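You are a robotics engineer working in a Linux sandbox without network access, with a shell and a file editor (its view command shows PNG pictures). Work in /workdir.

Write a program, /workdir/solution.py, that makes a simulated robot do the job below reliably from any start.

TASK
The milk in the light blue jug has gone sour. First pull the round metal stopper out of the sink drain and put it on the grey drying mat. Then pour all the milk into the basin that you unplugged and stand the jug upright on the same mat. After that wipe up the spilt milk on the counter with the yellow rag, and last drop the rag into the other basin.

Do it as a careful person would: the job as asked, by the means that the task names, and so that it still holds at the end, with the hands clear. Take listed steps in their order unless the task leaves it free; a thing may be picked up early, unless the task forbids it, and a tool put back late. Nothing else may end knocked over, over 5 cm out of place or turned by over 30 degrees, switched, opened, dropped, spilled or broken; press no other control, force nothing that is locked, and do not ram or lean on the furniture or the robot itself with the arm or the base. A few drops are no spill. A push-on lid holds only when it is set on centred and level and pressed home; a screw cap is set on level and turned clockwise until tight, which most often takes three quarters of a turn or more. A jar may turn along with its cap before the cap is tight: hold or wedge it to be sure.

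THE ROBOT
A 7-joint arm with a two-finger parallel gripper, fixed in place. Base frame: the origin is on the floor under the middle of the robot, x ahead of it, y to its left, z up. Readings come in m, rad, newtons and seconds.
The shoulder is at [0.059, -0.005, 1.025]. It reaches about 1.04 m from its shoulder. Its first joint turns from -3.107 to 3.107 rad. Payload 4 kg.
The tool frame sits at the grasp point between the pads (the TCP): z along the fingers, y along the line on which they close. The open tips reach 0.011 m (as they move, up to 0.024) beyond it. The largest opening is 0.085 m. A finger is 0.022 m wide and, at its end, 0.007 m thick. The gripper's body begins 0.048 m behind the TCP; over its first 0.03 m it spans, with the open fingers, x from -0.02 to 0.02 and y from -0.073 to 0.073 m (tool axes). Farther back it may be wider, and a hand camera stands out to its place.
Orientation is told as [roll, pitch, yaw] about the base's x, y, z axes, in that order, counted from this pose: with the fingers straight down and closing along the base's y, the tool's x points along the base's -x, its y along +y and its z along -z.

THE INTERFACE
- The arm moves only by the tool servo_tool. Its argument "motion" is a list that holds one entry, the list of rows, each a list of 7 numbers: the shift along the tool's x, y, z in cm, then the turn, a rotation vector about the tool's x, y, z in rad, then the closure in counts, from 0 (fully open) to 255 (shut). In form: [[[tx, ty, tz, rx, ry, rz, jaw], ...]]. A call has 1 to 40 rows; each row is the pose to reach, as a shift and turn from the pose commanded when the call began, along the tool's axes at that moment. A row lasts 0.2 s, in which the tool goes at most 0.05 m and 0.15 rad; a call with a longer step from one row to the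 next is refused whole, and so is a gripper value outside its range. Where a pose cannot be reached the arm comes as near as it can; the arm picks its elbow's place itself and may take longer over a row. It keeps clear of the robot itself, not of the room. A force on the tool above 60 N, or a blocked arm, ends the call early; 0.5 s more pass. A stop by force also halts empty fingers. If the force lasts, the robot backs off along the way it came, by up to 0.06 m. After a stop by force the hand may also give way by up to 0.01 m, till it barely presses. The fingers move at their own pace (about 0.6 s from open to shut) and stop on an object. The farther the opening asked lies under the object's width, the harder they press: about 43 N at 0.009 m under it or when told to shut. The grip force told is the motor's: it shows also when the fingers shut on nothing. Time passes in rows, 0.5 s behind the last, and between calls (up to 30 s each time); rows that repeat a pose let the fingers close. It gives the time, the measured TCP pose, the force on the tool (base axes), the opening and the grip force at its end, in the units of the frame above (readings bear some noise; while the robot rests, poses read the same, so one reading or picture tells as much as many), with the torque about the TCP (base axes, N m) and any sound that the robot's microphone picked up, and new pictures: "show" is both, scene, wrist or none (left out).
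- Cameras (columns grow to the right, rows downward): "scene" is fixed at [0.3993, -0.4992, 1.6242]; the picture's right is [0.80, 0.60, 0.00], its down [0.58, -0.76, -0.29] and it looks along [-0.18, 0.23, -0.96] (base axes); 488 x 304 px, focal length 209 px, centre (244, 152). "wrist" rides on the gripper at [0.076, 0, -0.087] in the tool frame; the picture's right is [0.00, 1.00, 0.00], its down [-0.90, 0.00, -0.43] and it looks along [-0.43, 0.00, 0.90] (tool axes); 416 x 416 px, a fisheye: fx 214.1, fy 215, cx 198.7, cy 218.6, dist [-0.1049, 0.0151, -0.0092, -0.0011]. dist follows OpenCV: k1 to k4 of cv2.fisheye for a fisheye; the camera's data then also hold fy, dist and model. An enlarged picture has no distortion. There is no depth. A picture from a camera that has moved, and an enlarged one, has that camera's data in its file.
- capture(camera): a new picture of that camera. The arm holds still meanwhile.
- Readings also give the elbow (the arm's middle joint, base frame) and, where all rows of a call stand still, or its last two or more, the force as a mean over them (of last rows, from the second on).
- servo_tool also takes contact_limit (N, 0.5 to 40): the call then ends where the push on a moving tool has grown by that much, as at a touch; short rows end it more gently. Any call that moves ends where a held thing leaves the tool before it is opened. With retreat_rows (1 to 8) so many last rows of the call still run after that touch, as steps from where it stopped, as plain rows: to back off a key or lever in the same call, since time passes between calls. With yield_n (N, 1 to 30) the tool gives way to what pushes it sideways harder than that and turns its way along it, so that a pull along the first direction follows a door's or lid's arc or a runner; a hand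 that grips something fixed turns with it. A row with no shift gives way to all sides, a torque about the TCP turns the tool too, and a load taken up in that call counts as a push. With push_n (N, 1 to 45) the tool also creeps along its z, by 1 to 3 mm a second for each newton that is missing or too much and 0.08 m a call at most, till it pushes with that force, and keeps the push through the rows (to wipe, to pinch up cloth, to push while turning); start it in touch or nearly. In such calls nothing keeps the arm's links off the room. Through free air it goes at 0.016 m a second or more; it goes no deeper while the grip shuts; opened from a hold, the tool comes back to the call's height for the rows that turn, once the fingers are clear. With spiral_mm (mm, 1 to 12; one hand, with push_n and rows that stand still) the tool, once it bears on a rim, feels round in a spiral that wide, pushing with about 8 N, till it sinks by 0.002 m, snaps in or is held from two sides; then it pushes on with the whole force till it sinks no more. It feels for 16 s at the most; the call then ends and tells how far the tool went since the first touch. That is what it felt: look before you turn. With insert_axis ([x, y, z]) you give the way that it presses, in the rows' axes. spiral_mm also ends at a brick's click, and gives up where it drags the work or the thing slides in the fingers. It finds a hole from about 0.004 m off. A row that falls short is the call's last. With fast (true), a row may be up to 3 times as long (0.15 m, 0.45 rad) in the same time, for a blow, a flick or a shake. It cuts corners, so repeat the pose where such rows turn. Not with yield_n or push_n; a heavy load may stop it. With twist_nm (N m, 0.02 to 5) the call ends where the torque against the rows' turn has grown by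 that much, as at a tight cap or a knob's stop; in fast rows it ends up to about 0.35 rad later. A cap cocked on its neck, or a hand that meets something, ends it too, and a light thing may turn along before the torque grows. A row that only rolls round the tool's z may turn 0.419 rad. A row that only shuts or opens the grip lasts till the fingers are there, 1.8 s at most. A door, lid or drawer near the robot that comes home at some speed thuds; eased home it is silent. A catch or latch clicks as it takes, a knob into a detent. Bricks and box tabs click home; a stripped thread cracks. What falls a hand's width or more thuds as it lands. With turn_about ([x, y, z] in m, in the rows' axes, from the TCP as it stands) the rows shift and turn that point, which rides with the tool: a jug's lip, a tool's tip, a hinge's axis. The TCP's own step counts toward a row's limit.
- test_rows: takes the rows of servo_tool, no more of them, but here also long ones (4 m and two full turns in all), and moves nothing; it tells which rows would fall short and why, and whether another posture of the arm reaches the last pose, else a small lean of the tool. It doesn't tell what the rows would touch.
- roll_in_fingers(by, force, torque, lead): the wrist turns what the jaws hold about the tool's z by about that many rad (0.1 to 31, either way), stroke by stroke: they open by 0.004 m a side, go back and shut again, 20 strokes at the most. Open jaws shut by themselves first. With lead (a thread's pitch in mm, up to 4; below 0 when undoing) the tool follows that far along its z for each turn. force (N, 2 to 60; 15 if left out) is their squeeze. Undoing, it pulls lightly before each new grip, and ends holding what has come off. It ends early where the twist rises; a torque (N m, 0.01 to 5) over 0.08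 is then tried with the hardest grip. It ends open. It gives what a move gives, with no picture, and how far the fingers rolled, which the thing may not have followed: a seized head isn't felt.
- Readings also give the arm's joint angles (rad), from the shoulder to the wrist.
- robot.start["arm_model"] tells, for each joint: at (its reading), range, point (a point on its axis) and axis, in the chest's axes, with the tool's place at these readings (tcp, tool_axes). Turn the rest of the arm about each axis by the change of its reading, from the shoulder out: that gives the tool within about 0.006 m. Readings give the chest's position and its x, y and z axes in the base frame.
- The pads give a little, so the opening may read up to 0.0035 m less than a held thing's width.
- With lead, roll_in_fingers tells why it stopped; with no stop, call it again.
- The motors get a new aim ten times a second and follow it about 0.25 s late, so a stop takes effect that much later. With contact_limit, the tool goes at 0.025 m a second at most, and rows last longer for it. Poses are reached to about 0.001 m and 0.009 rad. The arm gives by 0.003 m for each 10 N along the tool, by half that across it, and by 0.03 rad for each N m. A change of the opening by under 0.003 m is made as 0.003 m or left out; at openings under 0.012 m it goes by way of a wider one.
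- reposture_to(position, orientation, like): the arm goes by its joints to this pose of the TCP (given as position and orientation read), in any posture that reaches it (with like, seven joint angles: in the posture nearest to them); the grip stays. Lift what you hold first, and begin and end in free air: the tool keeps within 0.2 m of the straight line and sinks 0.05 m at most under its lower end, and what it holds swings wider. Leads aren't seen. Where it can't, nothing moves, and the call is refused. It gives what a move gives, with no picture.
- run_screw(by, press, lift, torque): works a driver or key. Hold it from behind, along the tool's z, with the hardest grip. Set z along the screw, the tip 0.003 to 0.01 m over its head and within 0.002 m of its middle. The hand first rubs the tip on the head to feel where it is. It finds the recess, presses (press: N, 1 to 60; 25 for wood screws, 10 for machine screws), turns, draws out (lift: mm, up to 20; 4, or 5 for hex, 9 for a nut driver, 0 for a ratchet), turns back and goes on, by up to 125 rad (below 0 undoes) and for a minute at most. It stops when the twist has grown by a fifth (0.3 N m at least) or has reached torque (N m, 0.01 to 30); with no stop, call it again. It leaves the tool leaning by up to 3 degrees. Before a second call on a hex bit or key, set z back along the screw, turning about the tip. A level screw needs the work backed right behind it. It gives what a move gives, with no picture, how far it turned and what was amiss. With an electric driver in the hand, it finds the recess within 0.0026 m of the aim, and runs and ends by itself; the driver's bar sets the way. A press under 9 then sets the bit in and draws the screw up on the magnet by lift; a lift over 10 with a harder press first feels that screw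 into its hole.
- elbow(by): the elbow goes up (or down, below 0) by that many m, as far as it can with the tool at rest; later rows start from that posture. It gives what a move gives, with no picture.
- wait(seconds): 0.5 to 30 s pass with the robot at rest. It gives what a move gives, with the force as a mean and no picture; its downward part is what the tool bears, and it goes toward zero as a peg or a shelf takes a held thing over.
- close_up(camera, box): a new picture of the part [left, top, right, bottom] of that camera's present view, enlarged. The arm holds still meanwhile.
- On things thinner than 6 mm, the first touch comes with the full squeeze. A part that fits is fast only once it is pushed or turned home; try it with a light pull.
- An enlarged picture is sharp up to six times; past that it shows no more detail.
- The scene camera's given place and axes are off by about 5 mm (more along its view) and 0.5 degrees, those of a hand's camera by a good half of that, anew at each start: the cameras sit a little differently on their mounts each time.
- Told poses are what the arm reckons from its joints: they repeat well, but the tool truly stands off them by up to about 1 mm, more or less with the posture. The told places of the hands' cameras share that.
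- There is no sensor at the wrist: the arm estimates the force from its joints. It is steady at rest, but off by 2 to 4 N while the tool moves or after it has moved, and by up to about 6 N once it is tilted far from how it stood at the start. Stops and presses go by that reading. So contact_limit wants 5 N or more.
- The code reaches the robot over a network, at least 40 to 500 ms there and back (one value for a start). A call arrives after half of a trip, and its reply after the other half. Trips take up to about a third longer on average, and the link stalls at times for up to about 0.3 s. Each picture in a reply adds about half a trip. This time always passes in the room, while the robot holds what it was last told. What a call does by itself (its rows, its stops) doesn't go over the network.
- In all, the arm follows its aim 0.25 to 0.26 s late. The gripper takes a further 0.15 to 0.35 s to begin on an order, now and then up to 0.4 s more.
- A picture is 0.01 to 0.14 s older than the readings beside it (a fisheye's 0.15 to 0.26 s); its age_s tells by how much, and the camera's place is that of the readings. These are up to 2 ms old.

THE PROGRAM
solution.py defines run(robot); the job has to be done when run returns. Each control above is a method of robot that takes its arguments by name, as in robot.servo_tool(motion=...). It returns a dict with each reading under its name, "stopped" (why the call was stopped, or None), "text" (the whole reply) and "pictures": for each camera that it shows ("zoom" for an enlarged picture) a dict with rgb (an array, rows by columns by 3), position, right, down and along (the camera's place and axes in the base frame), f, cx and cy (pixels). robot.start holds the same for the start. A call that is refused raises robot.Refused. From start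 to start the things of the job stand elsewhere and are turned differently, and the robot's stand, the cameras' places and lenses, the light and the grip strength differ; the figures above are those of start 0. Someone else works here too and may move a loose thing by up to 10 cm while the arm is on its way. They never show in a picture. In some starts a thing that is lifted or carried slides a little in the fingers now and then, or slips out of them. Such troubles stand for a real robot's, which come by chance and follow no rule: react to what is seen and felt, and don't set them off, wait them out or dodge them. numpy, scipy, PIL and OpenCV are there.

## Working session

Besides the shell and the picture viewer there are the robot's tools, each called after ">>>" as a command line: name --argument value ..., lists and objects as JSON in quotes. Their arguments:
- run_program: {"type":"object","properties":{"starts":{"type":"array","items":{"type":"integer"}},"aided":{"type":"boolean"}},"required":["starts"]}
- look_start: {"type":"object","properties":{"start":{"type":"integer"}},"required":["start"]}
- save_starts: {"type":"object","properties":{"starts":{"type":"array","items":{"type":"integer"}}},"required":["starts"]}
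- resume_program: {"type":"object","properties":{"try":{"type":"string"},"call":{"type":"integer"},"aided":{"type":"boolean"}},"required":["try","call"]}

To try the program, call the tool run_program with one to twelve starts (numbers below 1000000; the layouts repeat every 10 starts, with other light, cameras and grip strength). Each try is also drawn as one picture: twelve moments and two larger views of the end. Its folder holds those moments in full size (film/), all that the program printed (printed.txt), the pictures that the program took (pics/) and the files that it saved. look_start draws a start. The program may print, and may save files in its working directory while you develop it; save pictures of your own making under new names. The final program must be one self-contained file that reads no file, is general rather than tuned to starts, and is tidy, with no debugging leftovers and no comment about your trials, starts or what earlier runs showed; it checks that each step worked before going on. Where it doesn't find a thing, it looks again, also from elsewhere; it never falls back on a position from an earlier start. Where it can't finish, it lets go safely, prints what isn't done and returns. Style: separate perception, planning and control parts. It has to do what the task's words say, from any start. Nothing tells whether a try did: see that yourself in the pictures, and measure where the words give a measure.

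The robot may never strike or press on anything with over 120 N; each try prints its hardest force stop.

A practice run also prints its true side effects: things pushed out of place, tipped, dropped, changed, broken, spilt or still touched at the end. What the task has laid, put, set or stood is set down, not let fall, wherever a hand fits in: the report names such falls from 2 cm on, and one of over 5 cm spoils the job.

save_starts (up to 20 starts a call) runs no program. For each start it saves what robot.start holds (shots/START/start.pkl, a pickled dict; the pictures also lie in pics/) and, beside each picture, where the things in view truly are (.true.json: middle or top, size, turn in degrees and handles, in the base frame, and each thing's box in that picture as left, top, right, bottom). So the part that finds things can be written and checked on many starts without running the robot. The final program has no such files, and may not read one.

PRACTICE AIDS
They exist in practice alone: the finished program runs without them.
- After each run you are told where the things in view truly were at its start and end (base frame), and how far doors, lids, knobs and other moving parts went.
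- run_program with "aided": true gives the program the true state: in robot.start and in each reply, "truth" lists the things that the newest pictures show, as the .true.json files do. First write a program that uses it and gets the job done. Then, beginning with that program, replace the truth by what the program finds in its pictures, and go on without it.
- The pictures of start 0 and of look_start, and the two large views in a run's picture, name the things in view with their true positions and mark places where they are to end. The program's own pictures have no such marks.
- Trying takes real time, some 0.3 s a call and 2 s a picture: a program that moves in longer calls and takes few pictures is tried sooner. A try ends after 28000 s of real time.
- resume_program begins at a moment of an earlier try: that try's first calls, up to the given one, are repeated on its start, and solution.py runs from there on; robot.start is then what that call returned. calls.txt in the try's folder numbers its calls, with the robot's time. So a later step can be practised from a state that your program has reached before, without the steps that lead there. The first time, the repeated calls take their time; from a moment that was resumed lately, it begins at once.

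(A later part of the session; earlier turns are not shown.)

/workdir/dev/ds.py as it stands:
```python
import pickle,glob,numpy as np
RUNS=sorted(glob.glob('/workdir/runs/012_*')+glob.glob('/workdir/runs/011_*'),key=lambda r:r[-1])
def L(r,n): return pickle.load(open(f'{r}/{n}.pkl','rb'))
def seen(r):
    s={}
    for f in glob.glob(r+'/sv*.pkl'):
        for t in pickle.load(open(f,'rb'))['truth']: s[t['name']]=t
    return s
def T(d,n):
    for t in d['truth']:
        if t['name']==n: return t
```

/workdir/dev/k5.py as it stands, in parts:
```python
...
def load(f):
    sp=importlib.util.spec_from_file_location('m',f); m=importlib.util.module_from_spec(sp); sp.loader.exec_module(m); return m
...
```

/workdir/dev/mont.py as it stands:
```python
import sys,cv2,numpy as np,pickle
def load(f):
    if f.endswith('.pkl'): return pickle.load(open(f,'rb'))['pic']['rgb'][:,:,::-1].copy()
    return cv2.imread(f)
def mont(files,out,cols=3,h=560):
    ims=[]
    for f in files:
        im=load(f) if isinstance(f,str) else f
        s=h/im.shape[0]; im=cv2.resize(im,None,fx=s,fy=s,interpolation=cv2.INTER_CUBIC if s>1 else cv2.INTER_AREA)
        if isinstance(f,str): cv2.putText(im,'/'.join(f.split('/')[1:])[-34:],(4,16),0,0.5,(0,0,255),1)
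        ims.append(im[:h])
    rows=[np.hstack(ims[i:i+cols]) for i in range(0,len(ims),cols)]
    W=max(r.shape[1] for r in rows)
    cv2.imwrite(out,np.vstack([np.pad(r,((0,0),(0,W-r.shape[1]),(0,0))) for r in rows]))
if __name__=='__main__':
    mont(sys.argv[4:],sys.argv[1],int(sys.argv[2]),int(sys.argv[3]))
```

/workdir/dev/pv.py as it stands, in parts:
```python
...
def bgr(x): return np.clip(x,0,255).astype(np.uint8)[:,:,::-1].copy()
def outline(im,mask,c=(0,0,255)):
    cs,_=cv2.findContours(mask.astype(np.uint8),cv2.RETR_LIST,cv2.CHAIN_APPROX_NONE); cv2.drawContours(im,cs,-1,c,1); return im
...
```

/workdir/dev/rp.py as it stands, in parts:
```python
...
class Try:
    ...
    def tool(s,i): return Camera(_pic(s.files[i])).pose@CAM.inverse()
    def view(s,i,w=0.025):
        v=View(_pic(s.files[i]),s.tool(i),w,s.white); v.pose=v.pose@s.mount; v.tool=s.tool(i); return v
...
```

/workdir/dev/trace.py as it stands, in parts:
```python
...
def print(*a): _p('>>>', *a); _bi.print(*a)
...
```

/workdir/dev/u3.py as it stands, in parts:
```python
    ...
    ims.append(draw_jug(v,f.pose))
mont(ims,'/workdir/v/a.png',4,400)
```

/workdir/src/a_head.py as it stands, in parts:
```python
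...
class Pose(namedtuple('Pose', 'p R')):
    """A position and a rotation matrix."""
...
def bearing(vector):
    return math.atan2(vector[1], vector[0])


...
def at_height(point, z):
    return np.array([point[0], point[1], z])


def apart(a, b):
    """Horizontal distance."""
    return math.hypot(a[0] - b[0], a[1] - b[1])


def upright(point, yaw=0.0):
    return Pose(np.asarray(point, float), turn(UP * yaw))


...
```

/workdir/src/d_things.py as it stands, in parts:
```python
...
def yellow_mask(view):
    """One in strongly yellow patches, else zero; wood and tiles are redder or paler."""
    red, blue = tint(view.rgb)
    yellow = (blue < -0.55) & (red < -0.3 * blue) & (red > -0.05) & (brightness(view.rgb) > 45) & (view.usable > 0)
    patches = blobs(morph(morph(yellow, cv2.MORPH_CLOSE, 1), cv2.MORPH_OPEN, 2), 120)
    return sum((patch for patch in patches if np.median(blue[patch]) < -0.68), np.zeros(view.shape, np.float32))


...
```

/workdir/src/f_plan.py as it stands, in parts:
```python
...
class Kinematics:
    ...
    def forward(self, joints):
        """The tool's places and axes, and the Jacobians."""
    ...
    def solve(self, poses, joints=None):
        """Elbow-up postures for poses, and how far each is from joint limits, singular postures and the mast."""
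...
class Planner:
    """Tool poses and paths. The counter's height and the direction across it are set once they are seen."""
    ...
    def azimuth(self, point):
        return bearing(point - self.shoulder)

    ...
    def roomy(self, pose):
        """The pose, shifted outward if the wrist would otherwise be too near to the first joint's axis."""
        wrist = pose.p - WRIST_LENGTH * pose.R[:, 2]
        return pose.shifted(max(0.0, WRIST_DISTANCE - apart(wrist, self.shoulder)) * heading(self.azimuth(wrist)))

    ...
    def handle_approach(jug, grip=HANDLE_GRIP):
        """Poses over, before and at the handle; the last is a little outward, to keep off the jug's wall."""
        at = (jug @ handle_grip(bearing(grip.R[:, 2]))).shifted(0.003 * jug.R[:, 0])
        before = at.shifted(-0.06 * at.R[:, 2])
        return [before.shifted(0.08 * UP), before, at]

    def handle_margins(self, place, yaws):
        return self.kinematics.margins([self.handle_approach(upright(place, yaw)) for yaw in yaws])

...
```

View /workdir/runs/045_start802269/film.png

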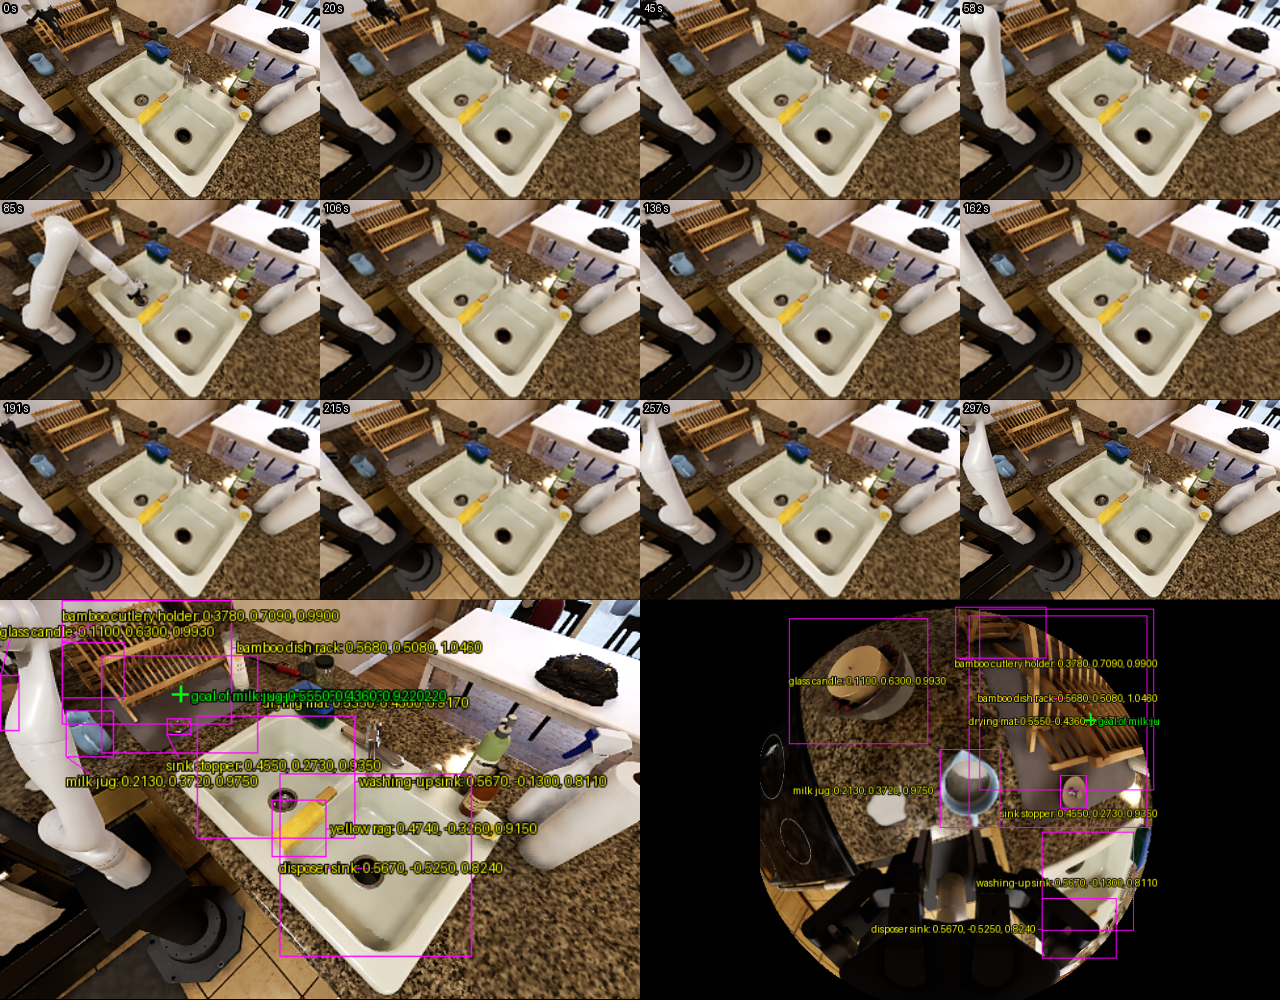

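```bash
cd /workdir && sed -n 48,160p runs/045_start802269/calls.txt | cut -c1-200 | tr '\n' ';'; echo; ls runs/045_start802269 runs/045_start802269/pics | head -90 | tr '\n' ' '; echo; cat dev/build.sh; ls dev src; cat dev/trace.py 2>/dev/null
```

```text
48 95.5 s servo_tool;49 96.7 s servo_tool;50 98.0 s servo_tool;51 99.8 s servo_tool;52 100.8 s wait;53 100.9 s capture;54 104.1 s servo_tool;55 106.3 s servo_tool;56 107.3 s wait;57 107.4 s capture;58 110.7 s servo_tool;59 111.7 s wait;60 111.8 s capture;61 112.6 s servo_tool;62 115.0 s servo_tool;63 116.3 s servo_tool;64 124.9 s servo_tool;65 128.1 s servo_tool;66 129.8 s servo_tool;67 131.2 s servo_tool;68 135.5 s servo_tool;69 136.6 s wait;70 136.6 s capture;71 139.0 s servo_tool;72 140.1 s wait;73 140.1 s capture;74 141.0 s servo_tool;75 143.4 s servo_tool;76 144.7 s servo_tool;77 150.9 s servo_tool;78 152.6 s servo_tool;79 154.0 s servo_tool;80 157.3 s servo_tool;81 158.4 s wait;82 158.4 s capture;83 161.5 s servo_tool;84 162.6 s wait;85 162.6 s capture;86 163.5 s servo_tool;87 165.8 s servo_tool;88 167.0 s servo_tool;89 168.4 s servo_tool;90 170.1 s servo_tool;91 171.5 s servo_tool;92 174.3 s servo_tool;93 175.3 s wait;94 175.4 s capture;95 179.0 s servo_tool;96 180.0 s wait;97 180.1 s capture;98 180.9 s servo_tool;99 183.2 s servo_tool;100 184.4 s servo_tool;101 185.4 s servo_tool;102 186.9 s servo_tool;103 188.3 s servo_tool;104 191.1 s servo_tool;105 192.1 s wait;106 192.2 s capture;107 195.7 s servo_tool;108 196.8 s wait;109 196.8 s capture;110 197.8 s servo_tool;111 200.2 s servo_tool;112 201.3 s servo_tool;113 202.3 s servo_tool;114 203.9 s servo_tool;115 205.2 s servo_tool;116 208.0 s servo_tool;117 209.0 s wait;118 209.1 s capture;119 215.5 s servo_tool;120 219.9 s servo_tool;121 220.6 s servo_tool;122 222.4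 s servo_tool;123 223.4 s wait;124 223.5 s capture;125 227.6 s servo_tool;126 232.0 s servo_tool;127 232.7 s servo_tool;128 234.5 s servo_tool;129 235.6 s wait;130 235.6 s capture;131 240.1 s servo_tool;132 244.5 s servo_tool;133 245.2 s servo_tool;134 247.0 s servo_tool;135 248.0 s wait;136 248.1 s capture;137 252.7 s servo_tool;138 257.2 s servo_tool;139 258.0 s servo_tool;140 259.7 s servo_tool;141 260.8 s wait;142 260.8 s capture;143 265.1 s servo_tool;144 269.5 s servo_tool;145 270.3 s servo_tool;146 272.0 s servo_tool;147 273.1 s wait;148 273.1 s capture;149 277.5 s servo_tool;150 281.9 s servo_tool;151 282.6 s servo_tool;152 284.4 s servo_tool;153 285.4 s wait;154 285.5 s capture;155 289.3 s servo_tool;156 293.6 s servo_tool;157 294.4 s servo_tool;158 295.1 s servo_tool;159 296.5 s servo_tool;
runs/045_start802269: calls.txt film film.png pics printed.txt solution.py  runs/045_start802269/pics: 000_scene.json 000_scene.png 000_wrist.json 000_wrist.png 007_wrist.json 007_wrist.png 010_wrist.json 010_wrist.png 014_wrist.json 014_wrist.png 017_wrist.json 017_wrist.png 021_wrist.json 021_wrist.png 024_wrist.json 024_wrist.png 028_wrist.json 028_wrist.png 035_wrist.json 035_wrist.png 040_wrist.json 040_wrist.png 047_wrist.json 047_wrist.png 051_wrist.json 051_wrist.png 066_wrist.json 066_wrist.png 071_wrist.json 071_wrist.png 074_wrist.json 074_wrist.png 087_wrist.json 087_wrist.png 090_wrist.json 090_wrist.png 101_wrist.json 101_wrist.png 105_wrist.json 105_wrist.png 115_wrist.json 115_wrist.png 119_wrist.json 119_wrist.png 129_wrist.json 129_wrist.png 132_wrist.json 132_wrist.png 142_wrist.json 142_wrist.png 149_wrist.json 149_wrist.png 156_wrist.json 156_wrist.png 163_wrist.json 163_wrist.png 170_wrist.json 170_wrist.png 177_wrist.json 177_wrist.png 183_wrist.json 183_wrist.png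 
#!/bin/bash
cd /workdir; cat src/[a-z]_*.py > solution.py
for f in "$@"; do cat dev/$f.py >> solution.py; done
python -c "import ast,sys; ast.parse(open('/workdir/solution.py').read())" && wc -l solution.py
dev:
build.sh
c1.py
cal.pkl
chk.py
ds.py
e1.py
e10.py
e2.py
e3.py
e4.py
e5.py
e6.py
e7.py
e8.py
e9.py
ed.py
faults.py
k1.py
k2.py
k3.py
k4.py
k5.py
k6.py
k7.py
lg.sh
lib0.py
lint.py
m1.py
m2.py
mont.py
pv.py
rp.py
solution_v024.py
solution_v044.py
src_v024
t1.py
t10.py
t11.py
t12.py
t13.py
t14.py
t15.py
t16.py
t17.py
t18.py
t19.py
t2.py
t20.py
t21.py
t22.py
t23.py
t24.py
t25.py
t26.py
t27.py
t28.py
t29.py
t3.py
t30.py
t31.py
t32.py
t4.py
t5.py
t6.py
t7.py
t8.py
t9.py
table.py
trace.py
u1.py
u2.py
u3.py
u4.py
u5.py
x1.py
x10.py
x11.py
x12.py
x2.py
x3.py
x4.py
x5.py
x6.py
x7.py
x8.py
x9.py

src:
a_head.py
b_view.py
c_room.py
d_things.py
e_jug.py
f_plan.py
g_arm.py
h_job.py


# ---- development trace ----
import pickle as _pk, builtins as _bi, time as _time
_log = open('log.txt', 'w')
np.set_printoptions(precision=4, suppress=True, linewidth=220)
def _p(*a): _bi.print(*a, file=_log, flush=True)
def print(*a): _p('>>>', *a); _bi.print(*a)
_state = dict(n=0, truth=None, last=None)
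_read = Arm.read
def _rd(self, reply):
    _state['last'] = reply
    return _read(self, reply)
Arm.read = _rd
def _picture(self):
    self.wait(0.5)
    d = self.robot.capture(camera='wrist'); _state['truth'] = d.get('truth')
    return d['pictures']['wrist']
Arm.picture = _picture
def _tr(name):
    for t in _state['truth'] or []:
        if t['name'] == name: return t
def _look(self):
    pic = self.arm.picture()
    view = View(pic, self.arm.pose, self.arm.width, self.white); view.pose = view.pose @ self.mount
    _state['n'] += 1
    _pk.dump(dict(pic=pic, p=self.arm.pose.p, R=self.arm.pose.R, w=self.arm.width, white=self.white, mount=tuple(self.mount), truth=_state['truth'], stage=list(_stack)), open('v%03d.pkl' % _state['n'], 'wb'))
    _p('   look', _state['n'])
    return view
Job.look = _look
_stack = []
def _wrapm(cls, name, post=None):
    f = getattr(cls, name)
    def g(self, *a, **k):
        _stack.append(name); _p('#', name, 't', _state['last']['clock'])
        try: r = f(self, *a, **k)
        finally: _stack.pop()
        if post: post(self, r, *a)
        return r
    setattr(cls, name, g)
def _ft(self, r):
    _p('  mount', self.mount.p, turn_vector(self.mount.R), 'counter %.4f' % self.plan.counter, 'white', self.white, 'drains', self.drain, self.other_drain, 'inward %.1f' % np.degrees(self.plan.inward), 'spot', self.stopper_spot())
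_wrapm(Job, 'find_things', _ft)
_wrapm(Job, 'note_loose_things', lambda s, r, v: _p('  jugs', s.jug_places, 'rag', s.rag))
_wrapm(Job, 'stopper_is_on_mat', lambda s, r: _p('  stopper', r, s.stopper, 'true', (_tr('sink stopper') or {}).get('centre')))
for _n in 'take_stopper put_stopper_on_mat turn_jug take_jug pour put_jug_on_mat take_rag wipe_up drop_rag get_clear locate_spills'.split(): _wrapm(Job, _n)
_wrapm(Job, 'locate_jug', lambda s, r: _p('  full', r[1]))
_wrapm(Job, 'rag_is_in_basin', lambda s, r: _p('  rag', r, s.rag))
def _wrapf(name, post):
    f = globals()[name]
    def g(*a, **k):
        r = f(*a, **k); post(r, *a, **k); return r
    globals()[name] = g
def _jug(r, view, pose, reaches=None, may_tilt=False):
    if reaches is not None and reaches[0] not in (0.008,): return
    t = _tr('milk jug'); extra = ''
    if t:
        y = radians(t['yaw']); p = np.array(t['centre']) - 0.011 * heading(y); p[2] = t['foot_top_z'][0]
        extra = 'err %s yaw %.1f truetilt %s' % (np.round(upright(np.zeros(3), y).inverse().apply(r.pose.p - p) * 1000, 1), np.degrees(wrap(r.pose.yaw - y)), t['tilt'])
    _p('  jugfit', r.pose.p, 'yaw %.1f tilt %.1f q %.2f' % (np.degrees(r.pose.yaw), np.degrees(r.pose.tilt), r.quality), extra)
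def _held(r, view, jug, tool):
    _jug(r, view, jug); g = r.pose.inverse() @ tool
    _p('  HELD az %.0f pitch %.0f' % (np.degrees(bearing(g.R[:, 2])), -np.degrees(math.asin(g.R[2, 2]))), g.p, 'q %.2f' % r.quality)
_wrapf('fit_held_jug', _held); _wrapf('refine_jug', _jug); _wrapf('fit_standing_jug', _jug)
_wrapf('find_drains', lambda r, *a: _p('  drains', [(d.point, round(d.roundness,2), round(d.shine,2)) for d in r]))
_wrapf('find_stopper', lambda r, *a, **k: _p('  find_stopper', r))
_wrapf('find_rag', lambda r, *a: _p('  find_rag', None if r is None else (r.mean(0), len(r)), 'true', (_tr('yellow rag') or {}).get('centre')))
_wrapf('find_spill', lambda r, v, g, p: _p('  puddles', [(len(x), x.mean(0)) for x in p], 'find_spill', None if r is None else (r.mean(0).round(3), round(len(r) * g.cell ** 2 * 1e4, 1))))
_wrapf('milk_left', lambda r, *a: _p('  milk_left', [(x.mean(0).round(3), len(x)) for x in r]))
_wrapf('darkening', lambda r, *a: _p('  darkening %.3f' % r))
_follow = Arm.follow
def _fl(self, poses, pace, **k):
    r = _follow(self, poses, pace, **k); d = _state['last']
    _p('    mv', k or '', d['position'], 'F', d['force'], 'w', d['width'], 'q', np.round(self.joints, 2).tolist(), (r or '')[:70])
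    return r
Arm.follow = _fl
_grip = Arm.grip
def _gr(self, jaw, *a, **k):
    _grip(self, jaw, *a, **k); d = _state['last']; _p('    grip', jaw, k or '', d['position'], 'F', d['force'], 'w', d['width'], 'g', d['grasp_force'], d['stopped'] or '')
Arm.grip = _gr
_rp = Arm.reposture
def _rpo(self, pose, joints):
    q = self.joints; _rp(self, pose, joints); _p('    REPOSTURE', q.round(2), '->', self.joints.round(2))
Arm.reposture = _rpo
```

```bash
cd /workdir && cp -r src dev/src_v044 && dev/build.sh trace
```

```text
1648 solution.py
```

>>> run_program --starts '[802269]' --aided true

```text
start 802269: the program ran to its end; ended at 278 s after 146 calls; force stops 0; side effects: none; picture: runs/046_start802269/film.png
truly, at the start (base frame, m): sink stopper middle [0.567, -0.13, 0.742], turned 0.0 degrees; drying mat middle [0.555, 0.436, 0.917], turned -1.0 degrees; milk jug middle [0.215, 0.422, 0.975], turned 90.0 degrees; washing-up sink middle [0.567, -0.13, 0.811], turned 0.0 degrees; yellow rag middle [0.474, -0.326, 0.915], its own corners [[0.393, -0.354, 0.884], [0.548, -0.356, 0.881], [0.554, -0.297, 0.896], [0.398, -0.294, 0.894]], 47% lying open; disposer sink middle [0.567, -0.525, 0.824], turned 0.0 degrees; bamboo dish rack middle [0.568, 0.508, 1.046], turned -1.0 degrees; tall candle middle [0.757, 0.299, 1.021], turned -30.0 degrees; smoked tumbler middle [0.715, 0.54, 1.125], turned 3.0 degrees
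truly, at the end (base frame, m): sink stopper middle [0.46, 0.273, 0.935], turned 35.0 degrees; drying mat middle [0.555, 0.436, 0.917], turned -1.0 degrees; milk jug middle [0.214, 0.378, 0.975], turned -96.0 degrees; washing-up sink middle [0.567, -0.13, 0.811], turned 0.0 degrees; yellow rag middle [0.474, -0.326, 0.915], its own corners [[0.393, -0.354, 0.884], [0.548, -0.356, 0.881], [0.554, -0.297, 0.896], [0.398, -0.294, 0.894]], 47% lying open; disposer sink middle [0.567, -0.525, 0.824], turned 0.0 degrees; glass candle middle [0.11, 0.63, 0.993], turned 0.0 degrees; bamboo dish rack middle [0.568, 0.508, 1.046], turned -1.0 degrees; bamboo cutlery holder middle [0.378, 0.709, 0.99], turned 0.0 degrees
truly, parts that move: range front right burner dial turns from 0 (shut) to 240 (open) degrees: 0 at the start, 0 to 0 on the way, 0 at the end; faucet lever turns from 0 (shut) to 28 (open) degrees: -0 at the start, -0 to -0 on the way, -0 at the end; faucet spout turns from -45 (shut) to 45 (open) degrees: 33 at the start, 33 to 33 on the way, 33 at the end; faucet mixer turns from -40 (shut) to 40 (open) degrees: 30 at the start, 30 to 30 on the way, 30 at the end; first sink cabinet door turns from 0 (shut) to 90 (open) degrees: 0 at the start, 0 to 0 on the way, 0 at the end; disposer plate turns from 0 (shut) to 360 (open) degrees: 0 at the start, 0 to 0 on the way, 0 at the end; narrow drawer slides from 0 (shut) to 420 (open) mm: 0 at the start, 0 to 0 on the way, 0 at the end
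Setback: the arm fell short of a pose
Setback: the arm fell short of a pose
Setback: the arm fell short of a pose
Setback: the arm fell short of a pose
Setback: the arm fell short of a pose
Setback: the arm fell short of a pose
Setback: the arm fell short of a pose
Not done: pour the milk away and stand the jug on the mat; wipe up the spilt milk; drop the rag into the other basin.
```

```bash
cd /workdir && cp dev/solution_v044.py solution.py; awk '/# locate_jug/{f=1} f' runs/046_start802269/log.txt | cut -c1-230 | head -120; cat dev/ed.py; cat dev/rp.py
```

```text
# locate_jug t 100.4
    mv  [0.2063, 0.3836, 1.2198] F [4.3, 0.0, 0.2] w 0.0489 q [0.67, 0.27, -0.81, 1.07, 0.23, 1.78, -0.19] 
    mv  [0.1983, 0.3614, 1.1347] F [2.6, -0.3, -0.8] w 0.0489 q [0.59, 0.23, -0.8, 1.39, 0.17, 1.57, -0.16] 
   look 13
  jugfit [0.2158 0.4086 0.9159] yaw 89.8 tilt 0.0 q 0.95 err [-2.4 -0.8  0.9] yaw -0.2 truetilt 0
  full True
# turn_jug t 106.1
    mv  [0.1829, 0.4282, 1.0801] F [2.8, 2.2, 0.7] w 0.0348 q [0.82, 0.41, -0.74, 1.34, 0.27, 1.5, -0.49] 
   look 14
  jugfit [0.2161 0.4071 0.9142] yaw 90.3 tilt 0.0 q 0.68 err [-3.9 -1.1 -0.8] yaw 0.3 truetilt 0
    mv  [0.1838, 0.4258, 1.0644] F [2.8, 0.4, -0.3] w 0.0348 q [0.8, 0.41, -0.74, 1.39, 0.27, 1.44, -0.48] 
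    mv {'contact_limit': 8} [0.1827, 0.4267, 1.0205] F [3.9, 1.2, -0.5] w 0.0348 q [0.8, 0.44, -0.75, 1.5, 0.31, 1.32, -0.53] 
    grip 255  [0.1842, 0.4268, 1.0231] F [3.7, 2.8, 1.4] w 0.0081 g 32.7 
    mv  [0.2147, 0.3715, 1.0215] F [6.9, 0.4, 9.4] w 0.0088 q [0.32, 0.59, -1.37, 1.63, 0.58, 1.39, 1.36] 
    grip 150  [0.215, 0.3713, 1.0224] F [2.1, 2.3, -0.2] w 0.0348 g 0.1 
    mv  [0.2133, 0.3717, 1.0868] F [2.3, -0.9, -1.3] w 0.0348 q [0.35, 0.55, -1.39, 1.43, 0.52, 1.6, 1.43] 
# locate_jug t 129.9
    mv  [0.1986, 0.363, 1.1341] F [2.2, 0.4, -1.1] w 0.0348 q [0.54, 0.26, -0.89, 1.38, 0.2, 1.58, -0.2] 
   look 15
  jugfit [0.2166 0.405  0.9153] yaw -154.0 tilt 0.0 q 1.00 err [0.2 1.9 0.3] yaw 0.0 truetilt 0
  full True
# turn_jug t 135.6
    mv  [0.1789, 0.4136, 1.0802] F [1.2, 1.1, -0.3] w 0.0348 q [0.7, 0.42, -0.91, 1.39, 0.32, 1.49, -0.26] 
   look 16
  jugfit [0.2177 0.403  0.9132] yaw -154.1 tilt 0.0 q 0.60 err [ 0.1  4.2 -1.8] yaw -0.1 truetilt 0
    mv  [0.1809, 0.4124, 1.0654] F [1.7, 0.7, 0.4] w 0.0348 q [0.69, 0.42, -0.9, 1.43, 0.33, 1.45, -0.26] 
    mv {'contact_limit': 8} [0.1814, 0.4124, 1.0205] F [2.1, 1.8, -0.2] w 0.0348 q [0.7, 0.44, -0.88, 1.54, 0.36, 1.32, -0.3] 
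    grip 255  [0.1818, 0.4134, 1.0217] F [5.4, 4.8, 2.6] w 0.0081 g 32.6 
    mv  [0.1935, 0.3716, 1.0221] F [4.1, -3.8, 5.3] w 0.0081 q [0.41, 0.49, -1.24, 1.65, 0.48, 1.35, 0.69] 
    grip 150  [0.1939, 0.3719, 1.0216] F [3.8, -0.4, 0.0] w 0.0348 g 0.2 
    mv  [0.1937, 0.3732, 1.089] F [2.3, 0.4, -1.1] w 0.0348 q [0.4, 0.46, -1.27, 1.46, 0.42, 1.54, 0.77] 
# locate_jug t 153.1
    mv  [0.1989, 0.36, 1.1346] F [1.3, 0.9, 0.2] w 0.0348 q [0.49, 0.27, -0.96, 1.38, 0.23, 1.59, -0.22] 
   look 17
  jugfit [0.2176 0.395  0.9151] yaw -98.2 tilt 0.0 q 0.96 err [1.9 0.4 0.1] yaw -0.2 truetilt 0
  full True
# turn_jug t 157.5
    mv  [0.1824, 0.3807, 1.0804] F [3.7, 0.1, 0.4] w 0.0348 q [0.5, 0.4, -1.13, 1.48, 0.37, 1.49, 0.33] 
   look 18
  jugfit [0.219  0.3944 0.9139] yaw -98.3 tilt 0.0 q 0.73 err [ 2.3  1.9 -1.1] yaw -0.3 truetilt 0
    mv  [0.1835, 0.3804, 1.0655] F [2.7, -1.0, 0.7] w 0.0348 q [0.5, 0.41, -1.12, 1.52, 0.37, 1.45, 0.32] 
    mv {'contact_limit': 8} [0.1841, 0.3797, 1.0205] F [3.2, -0.1, 0.2] w 0.0348 q [0.49, 0.45, -1.12, 1.63, 0.42, 1.32, 0.28] 
    grip 255  [0.1852, 0.381, 1.0216] F [4.0, 0.9, 0.8] w 0.0081 g 33.0 
    mv  [0.1857, 0.3753, 1.0218] F [5.0, 0.6, 3.6] w 0.0081 q [0.47, 0.45, -1.15, 1.65, 0.43, 1.32, 0.37] 
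    grip 150  [0.1856, 0.3751, 1.0219] F [4.0, 1.4, -0.9] w 0.0356 g 0.1 
    mv  [0.1867, 0.3756, 1.0898] F [0.6, -0.5, -2.6] w 0.0356 q [0.45, 0.42, -1.17, 1.45, 0.36, 1.52, 0.44] 
# locate_jug t 170.8
    mv  [0.1999, 0.3523, 1.135] F [1.3, 0.9, -0.4] w 0.0356 q [0.47, 0.28, -0.98, 1.38, 0.22, 1.61, -0.23] 
   look 19
  jugfit [0.2172 0.3901 0.9154] yaw -97.1 tilt 0.0 q 1.00 err [1.7 1.1 0.4] yaw -0.1 truetilt 0
  full True
# turn_jug t 174.6
    mv  [0.1827, 0.3749, 1.0804] F [3.3, 0.9, -1.5] w 0.0356 q [0.46, 0.39, -1.15, 1.5, 0.36, 1.48, 0.35] 
   look 20
  jugfit [0.2185 0.3899 0.9137] yaw -97.3 tilt 0.0 q 0.71 err [ 1.7  2.4 -1.3] yaw -0.3 truetilt 0
    mv  [0.1835, 0.375, 1.0649] F [2.1, 0.7, 1.2] w 0.0356 q [0.47, 0.4, -1.14, 1.54, 0.37, 1.44, 0.34] 
    mv {'contact_limit': 8} [0.1838, 0.3754, 1.0208] F [1.6, 0.2, -0.2] w 0.0356 q [0.48, 0.44, -1.11, 1.64, 0.41, 1.32, 0.3] 
    grip 255  [0.185, 0.3768, 1.0219] F [3.5, 2.4, 1.1] w 0.0081 g 32.4 
    mv  [0.1848, 0.3712, 1.0219] F [3.0, 0.8, 4.5] w 0.0081 q [0.46, 0.44, -1.14, 1.66, 0.42, 1.32, 0.39] 
    grip 150  [0.1849, 0.3713, 1.022] F [2.6, 0.8, 0.3] w 0.0356 g 0.0 
    mv  [0.1852, 0.3704, 1.0899] F [3.3, 0.1, -2.2] w 0.0356 q [0.44, 0.39, -1.17, 1.48, 0.35, 1.51, 0.46] 
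# locate_jug t 187.7
    mv  [0.2002, 0.3486, 1.1351] F [2.1, 2.3, -1.2] w 0.0356 q [0.47, 0.27, -0.97, 1.38, 0.22, 1.62, -0.23] 
   look 21
  jugfit [0.2161 0.3871 0.9152] yaw -95.8 tilt 0.0 q 1.00 err [1.7 1.1 0.2] yaw 0.2 truetilt 0
  full True
# take_jug t 191.5
    mv  [0.1397, 0.3321, 1.136] F [6.8, 4.9, -2.1] w 0.0244 q [1.34, 0.44, -1.06, 1.79, 1.04, 2.05, -2.46] the arm fell short of a pose
>>> Setback: the arm fell short of a pose
# get_clear t 197.3
    mv  [0.194, 0.4177, 1.1348] F [3.3, 2.2, -1.4] w 0.0244 q [0.57, 0.41, -1.34, 1.43, 0.73, 1.57, -0.98] 
    grip 180  [0.1941, 0.4178, 1.1348] F [3.0, 2.3, -1.6] w 0.0244 g 0.0 
# locate_jug t 202.5
    mv  [0.2, 0.3458, 1.1363] F [2.4, 1.2, -1.4] w 0.0244 q [0.3, 0.53, -1.55, 1.37, 0.53, 1.76, -0.56] 
   look 22
  jugfit [0.2157 0.3869 0.916 ] yaw -95.7 tilt 0.0 q 0.99 err [2.  0.8 1. ] yaw 0.3 truetilt 0
  full True
# take_jug t 205.3
    mv  [0.1394, 0.3337, 1.1364] F [7.5, 4.9, -0.4] w 0.0244 q [1.33, 0.44, -1.07, 1.78, 1.04, 2.05, -2.45] the arm fell short of a pose
>>> Setback: the arm fell short of a pose
# get_clear t 209.5
    mv  [0.1933, 0.4183, 1.1374] F [2.9, 0.4, -0.9] w 0.0244 q [0.56, 0.42, -1.36, 1.42, 0.74, 1.58, -0.99] 
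    grip 180  [0.1933, 0.4181, 1.137] F [2.7, 0.6, -0.8] w 0.0244 g 0.0 
# locate_jug t 214.7
    mv  [0.1989, 0.3465, 1.1364] F [3.1, 1.2, -1.2] w 0.0244 q [0.3, 0.54, -1.57, 1.37, 0.54, 1.76, -0.58] 
   look 23
  jugfit [0.2158 0.3872 0.9157] yaw -95.8 tilt 0.0 q 0.98 err [1.7 0.9 0.7] yaw 0.2 truetilt 0
  full True
# take_jug t 217.5
    mv  [0.1402, 0.333, 1.1364] F [6.4, 3.5, -1.2] w 0.0244 q [1.34, 0.44, -1.06, 1.79, 1.04, 2.05, -2.45] the arm fell short of a pose
>>> Setback: the arm fell short of a pose
# get_clear t 221.7
    mv  [0.1929, 0.4175, 1.1371] F [1.2, 1.4, -0.2] w 0.0244 q [0.56, 0.42, -1.36, 1.42, 0.73, 1.58, -0.99] 
    grip 180  [0.1929, 0.4176, 1.1373] F [1.2, 1.5, -0.2] w 0.0247 g 0.0 
# locate_jug t 226.8
    mv  [0.1993, 0.3467, 1.1359] F [1.9, -0.1, -1.7] w 0.0244 q [0.3, 0.54, -1.56, 1.36, 0.53, 1.76, -0.56] 
   look 24
  jugfit [0.2159 0.3872 0.9154] yaw -95.7 tilt 0.0 q 1.00 err [1.7 0.9 0.4] yaw 0.3 truetilt 0
  full True
# take_jug t 229.6
    mv  [0.1396, 0.3327, 1.1364] F [6.8, 3.3, -0.4] w 0.0244 q [1.34, 0.44, -1.06, 1.79, 1.04, 2.05, -2.47] the arm fell short of a pose
>>> Setback: the arm fell short of a pose
# get_clear t 233.9
    mv  [0.1925, 0.418, 1.1379] F [3.6, 1.5, -2.1] w 0.0244 q [0.57, 0.42, -1.36, 1.42, 0.74, 1.59, -0.99] 
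    grip 180  [0.1925, 0.418, 1.1376] F [3.3, 1.2, -1.8] w 0.0244 g 0.1 
# locate_jug t 239.1
    mv  [0.199, 0.346, 1.1358] F [3.0, 1.8, -2.6] w 0.0244 q [0.3, 0.55, -1.57, 1.37, 0.54, 1.76, -0.58] 
   look 25
  jugfit [0.2158 0.3872 0.9155] yaw -95.9 tilt 0.0 q 1.00 err [1.7 0.8 0.5] yaw 0.1 truetilt 0
  full True
# take_jug t 241.9
    mv  [0.1398, 0.3321, 1.1358] F [5.5, 4.2, -0.1] w 0.0244 q [1.34, 0.44, -1.07, 1.8, 1.04, 2.05, -2.46] the arm fell short of a pose
>>> Setback: the arm fell short of a pose
# get_clear t 245.9
    mv  [0.1929, 0.4181, 1.1387] F [1.7, 3.6, -0.5] w 0.0244 q [0.57, 0.41, -1.35, 1.42, 0.73, 1.58, -1.0] 
    grip 180  [0.1929, 0.4181, 1.1386] F [1.8, 3.6, -0.7] w 0.0244 g 0.1 
# locate_jug t 251.0
    mv  [0.1995, 0.3457, 1.1359] F [2.0, 1.4, -0.4] w 0.0244 q [0.29, 0.54, -1.57, 1.37, 0.54, 1.76, -0.57] 
   look 26
  jugfit [0.2158 0.3873 0.9158] yaw -95.8 tilt 0.0 q 0.99 err [1.6 0.8 0.8] yaw 0.2 truetilt 0
def sub(f,a,b):
    f='/workdir/'+f; s=open(f).read(); assert s.count(a)==1,(f,a[:60],s.count(a)); open(f,'w').write(s.replace(a,b))
def between(f,a,b,new):
    f='/workdir/'+f; s=open(f).read(); i=s.index(a); j=s.index(b,i) if b else len(s); open(f,'w').write(s[:i]+new+s[j:])
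from pv import *
import json,os
from PIL import Image
def _pic(f):
    d=json.load(open(f[:-4]+'.json')); d['rgb']=np.array(Image.open(f).convert('RGB')); return d
_c=Camera(_pic('/workdir/start0/pics/000_wrist.png'))
CAM=Pose(np.array([0.3183,-0.2004,1.2086]),FINGERS_DOWN).inverse()@_c.pose
class Try:
    def __init__(s,run):
        s.run=run; s.files=sorted(glob.glob('/workdir/runs/%s/pics/*_wrist.png'%run))[1:]
        s.nums=[int(os.path.basename(f)[:3]) for f in s.files]
        s.mount=upright(np.zeros(3)); s.white=np.ones(3)
        s.start=pickle.load(open(sorted(glob.glob('/workdir/shots/*/start.pkl'))[0],'rb'))
        c='/workdir/v/cal_%s.pkl'%run
        if not os.path.exists(c):
            vs=[s.view(i,0.085) for i in range(9)]
            m,z=calibrate(vs,rough_counter_height(vs[:7]))
            for v in vs: v.pose=v.pose@m
            dr=sorted(find_drains(vs[:7],z),key=lambda d:-d.shine)
            pickle.dump((tuple(m),z,dr[0].white,dr[0].point,dr[1].point),open(c,'wb'))
        m,s.counter,s.white,s.drain,s.other=pickle.load(open(c,'rb')); s.mount=Pose(*m)
        s.shoulder=np.array([0.059,-0.005,1.025])
    def tool(s,i): return Camera(_pic(s.files[i])).pose@CAM.inverse()
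    def view(s,i,w=0.025):
        v=View(_pic(s.files[i]),s.tool(i),w,s.white); v.pose=v.pose@s.mount; v.tool=s.tool(i); return v
    def num(s,n,w=0.025): return s.view(s.nums.index(n),w)
    def grid(s,cell): return Grid(at_height(s.shoulder,s.counter),0.95,cell)
    def first(s): return [s.view(i,0.085) for i in range(7)]
    def surveys(s):
        t=[s.tool(i) for i in range(len(s.files))]
        ok=[abs(p.p[2]-1.22)<0.012 and 0.42<apart(p.p,s.shoulder)<0.47 for p in t]
        out=[];cur=[]
        for i in range(9,len(t)):
            if ok[i]: cur.append(i)
            else:
                if len(cur)>=7: out.append(cur)
                cur=[]
        return out
    def second(s): return [s.view(i) for i in s.surveys()[-1]]
RUNS=[os.path.basename(r) for r in sorted(glob.glob('/workdir/runs/02[345]_*'))]
if __name__=='__main__':
    for r in RUNS[int(sys.argv[1])::2]:
        t=Try(r); print(r,round(t.counter,4),t.drain,[len(x) for x in t.surveys()],flush=True)
```

```bash
cd /workdir/dev && cat pv.py | head -30; ls ../shots | tr '\n' ' '; cat > w1.py <<'E'
from pv import *
np.set_printoptions(precision=2,suppress=True,linewidth=200)
st=pickle.load(open('/workdir/shots/9/start.pkl','rb'))
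P=Planner(st); P.counter=0.915; P.inward=0.0
K=P.kinematics
print(K.limits.T, K.shoulder, K.mast)
for place in [(0.216,0.387),(0.216,0.41),(0.24,0.41),(0.26,0.41),(0.216,0.44),(0.24,0.44),(0.27,0.39),(0.15,0.36)]:
    p=np.array([*place,0.915]); offs=np.arange(130,186,5)
    yaws=P.azimuth(p)-np.radians(offs)
    print(place,'r %.3f az %.0f'%(apart(p,K.shoulder),np.degrees(P.azimuth(p))),offs,P.handle_margins(p,yaws))
jug=upright([0.216,0.387,0.915],radians(-95.8))
ap=P.handle_approach(jug)
ps=[P.roomy(Pose(at_height(ap[0].p,1.135),ap[0].R))]+ap
j,r=K.solve(ps)
for a,b,c in zip(ps,j,r): print(a.p.round(3),b,round(c,2),'wrist',(a.p-0.31*a.R[:,2]).round(3))
q=np.array([[1.34,0.44,-1.06,1.79,1.04,2.05,-2.46]])
p,R,_=K.forward(q); print(p.round(3),np.degrees(bearing(R[0][:,2])),np.degrees(np.arcsin(-R[0][2,2])),'wrist',(p[0]-0.31*R[0][:,2]).round(3))
E
python w1.py
```

```text
import sys,importlib,types,glob,time,pickle
sys.path.insert(0,'/workdir/dev')
from ds import *
from mont import mont
src=''.join(open(f).read() for f in sorted(glob.glob('/workdir/src/[a-z]_*.py')))
exec(compile(src,'sol','exec'),globals())
np.set_printoptions(precision=3,suppress=True,linewidth=200)
def V(r,n,w=0.085,white=(1,1,1)):
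    d=L(r,n); return View(d['pic'],Pose(d['p'],d['R']),w,white)
def SV(r): return [V(r,f'sv{a}') for a in (-60,-20,20,60,90)]
def bgr(x): return np.clip(x,0,255).astype(np.uint8)[:,:,::-1].copy()
def outline(im,mask,c=(0,0,255)):
    cs,_=cv2.findContours(mask.astype(np.uint8),cv2.RETR_LIST,cv2.CHAIN_APPROX_NONE); cv2.drawContours(im,cs,-1,c,1); return im
def jt(d):
    J=T(d,'milk jug')
    if J is None: return None
    y=radians(J['yaw']); p=np.array(J['centre'])-0.011*heading(y); p[2]=J['foot_top_z'][0]; return upright(p,y)
def white_of(r):
    s=seen(r); st=np.array(s['sink stopper']['centre']); v=V(r,'st0'); a=np.linspace(0,6.28,60)
    c=np.median(v.sample(v.raw,(st+0.08*np.c_[np.cos(a),np.sin(a),0*a])[None])[0],0); return c/c[1]
def draw_jug(v,pose,im=None):
    im=bgr(v.rgb*1.3) if im is None else im
    for u in jug_outline(v,pose)[0][::2]: im[int(round(u[1])),int(round(u[0]))]=(0,0,255)
    return im
def W(r,i):
    d=L('/workdir/runs/'+r,'v%03d'%i); v=View(d['pic'],Pose(d['p'],d['R']),d['w'],d['white']); v.pose=v.pose@Pose(*d['mount']); v.d=d; return v
0 1 10 11 12 13 14 15 16 17 18 19 2 3 4 5 6 7 8 9 [[-3.05 -2.2  -3.05  0.03 -3.05 -2.04 -3.05]
 [ 3.05  2.2   3.05  2.53  3.05  2.04  3.05]] [ 0.06 -0.    1.02] [-0.1   0.14  1.02]
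(0.216, 0.387) r 0.417 az 68 [130 135 140 145 150 155 160 165 170 175 180 185] [-1.5  -1.57 -1.62 -1.67 -0.18 -0.    0.1   0.06 -0.01 -0.07 -0.13 -0.19]
(0.216, 0.41) r 0.439 az 69 [130 135 140 145 150 155 160 165 170 175 180 185] [-1.59 -1.63 -1.67 -0.23 -0.08  0.1   0.14  0.06 -0.02 -0.08 -0.14 -0.2 ]
(0.24, 0.41) r 0.448 az 66 [130 135 140 145 150 155 160 165 170 175 180 185] [-1.64 -1.68 -0.23 -0.12  0.03  0.19  0.15  0.07 -0.   -0.07 -0.13 -0.19]
(0.26, 0.41) r 0.456 az 64 [130 135 140 145 150 155 160 165 170 175 180 185] [-1.68 -0.17 -0.13 -0.02  0.12  0.22  0.16  0.08  0.01 -0.06 -0.13 -0.19]
(0.216, 0.44) r 0.467 az 70 [130 135 140 145 150 155 160 165 170 175 180 185] [-1.68 -1.71 -0.2  -0.09  0.06  0.22  0.14  0.05 -0.02 -0.09 -0.16 -0.22]
(0.24, 0.44) r 0.476 az 68 [130 135 140 145 150 155 160 165 170 175 180 185] [-0.13 -0.15 -0.09  0.01  0.16  0.24  0.15  0.07 -0.01 -0.08 -0.15 -0.21]
(0.27, 0.39) r 0.443 az 62 [130 135 140 145 150 155 160 165 170 175 180 185] [-1.65 -1.69 -0.15 -0.05  0.09  0.19  0.17  0.09  0.02 -0.05 -0.11 -0.17]
(0.15, 0.36) r 0.371 az 76 [130 135 140 145 150 155 160 165 170 175 180 185] [-1.21 -1.31 -1.4  -1.48 -1.54 -1.6  -1.64 -0.08 -0.08 -0.1  -0.15 -0.19]
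[0.14 0.32 1.14] [ 1.42  0.42 -0.95  1.82  1.01  2.04 -2.52] 0.0 wrist [-0.14  0.33  1.27]
[0.15 0.31 1.08] [ 1.42  0.49 -0.95  1.94  0.99  1.97 -2.69] 0.07 wrist [-0.13  0.32  1.22]
[0.15 0.31 1.  ] [ 1.46  0.7  -0.95  2.05  1.02  1.92 -2.96] 0.09 wrist [-0.13  0.32  1.14]
[0.2  0.31 0.98] [ 1.35  0.71 -0.89  2.15  1.13  1.8  -2.96] 0.09 wrist [-0.08  0.32  1.11]
[[0.14 0.33 1.14]] 1.1004060236089301 28.4357863932685 wrist [-0.13  0.33  1.28]
```

```bash
cd /workdir/dev && cat mont.py; cat > w2.py <<'E'
from rp import *
t=Try('045_start724481')
print(t.white,t.counter,t.drain,t.other,len(t.files))
ims=[]
for i in range(len(t.files)-24,len(t.files)):
    v=t.view(i); im=bgr(v.rgb); outline(im,yellow_mask(v)>0)
    cv2.putText(im,str(t.nums[i]),(5,25),0,0.8,(255,255,255),2); ims.append(cv2.resize(im,(260,260)))
    print(t.nums[i],v.tool.p,int(yellow_mask(v).sum()))
cv2.imwrite('/workdir/v/a.png',np.vstack([np.hstack(ims[i:i+6]) for i in range(0,24,6)]))
E
python w2.py
```

```text
import sys,cv2,numpy as np,pickle
def load(f):
    if f.endswith('.pkl'): return pickle.load(open(f,'rb'))['pic']['rgb'][:,:,::-1].copy()
    return cv2.imread(f)
def mont(files,out,cols=3,h=560):
    ims=[]
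    for f in files:
        im=load(f) if isinstance(f,str) else f
        s=h/im.shape[0]; im=cv2.resize(im,None,fx=s,fy=s,interpolation=cv2.INTER_CUBIC if s>1 else cv2.INTER_AREA)
        if isinstance(f,str): cv2.putText(im,'/'.join(f.split('/')[1:])[-34:],(4,16),0,0.5,(0,0,255),1)
        ims.append(im[:h])
    rows=[np.hstack(ims[i:i+cols]) for i in range(0,len(ims),cols)]
    W=max(r.shape[1] for r in rows)
    cv2.imwrite(out,np.vstack([np.pad(r,((0,0),(0,W-r.shape[1]),(0,0))) for r in rows]))
if __name__=='__main__':
    mont(sys.argv[4:],sys.argv[1],int(sys.argv[2]),int(sys.argv[3]))
[1.038 1.    0.893] 0.9148601730274346 [0.618 0.123 0.74 ] [ 0.62  -0.271  0.74 ] 68
234 [ 0.476 -0.107  0.986] 2187
237 [ 0.43  -0.218  0.986] 940
241 [ 0.476 -0.107  0.986] 2141
245 [ 0.06  -0.436  1.22 ] 0
248 [ 0.226 -0.403  1.218] 0
251 [ 0.369 -0.308  1.22 ] 502
254 [ 0.464 -0.166  1.218] 749
258 [0.497 0.002 1.22 ] 666
261 [0.464 0.168 1.22 ] 0
264 [0.369 0.311 1.219] 0
267 [0.227 0.407 1.219] 0
270 [0.06  0.439 1.22 ] 0
276 [ 0.43  -0.217  0.985] 1075
279 [ 0.477 -0.107  0.987] 2071
282 [ 0.443 -0.211  0.985] 1378
285 [ 0.486 -0.1    0.983] 2239
288 [ 0.518 -0.183  1.035] 1551
294 [ 0.43  -0.218  0.987] 1058
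297 [ 0.477 -0.107  0.986] 2076
300 [ 0.429 -0.215  0.987] 958
303 [ 0.475 -0.102  0.987] 2237
306 [ 0.509 -0.175  1.034] 1556
320 [ 0.43  -0.217  0.986] 1446
323 [ 0.476 -0.108  0.986] 1985
```

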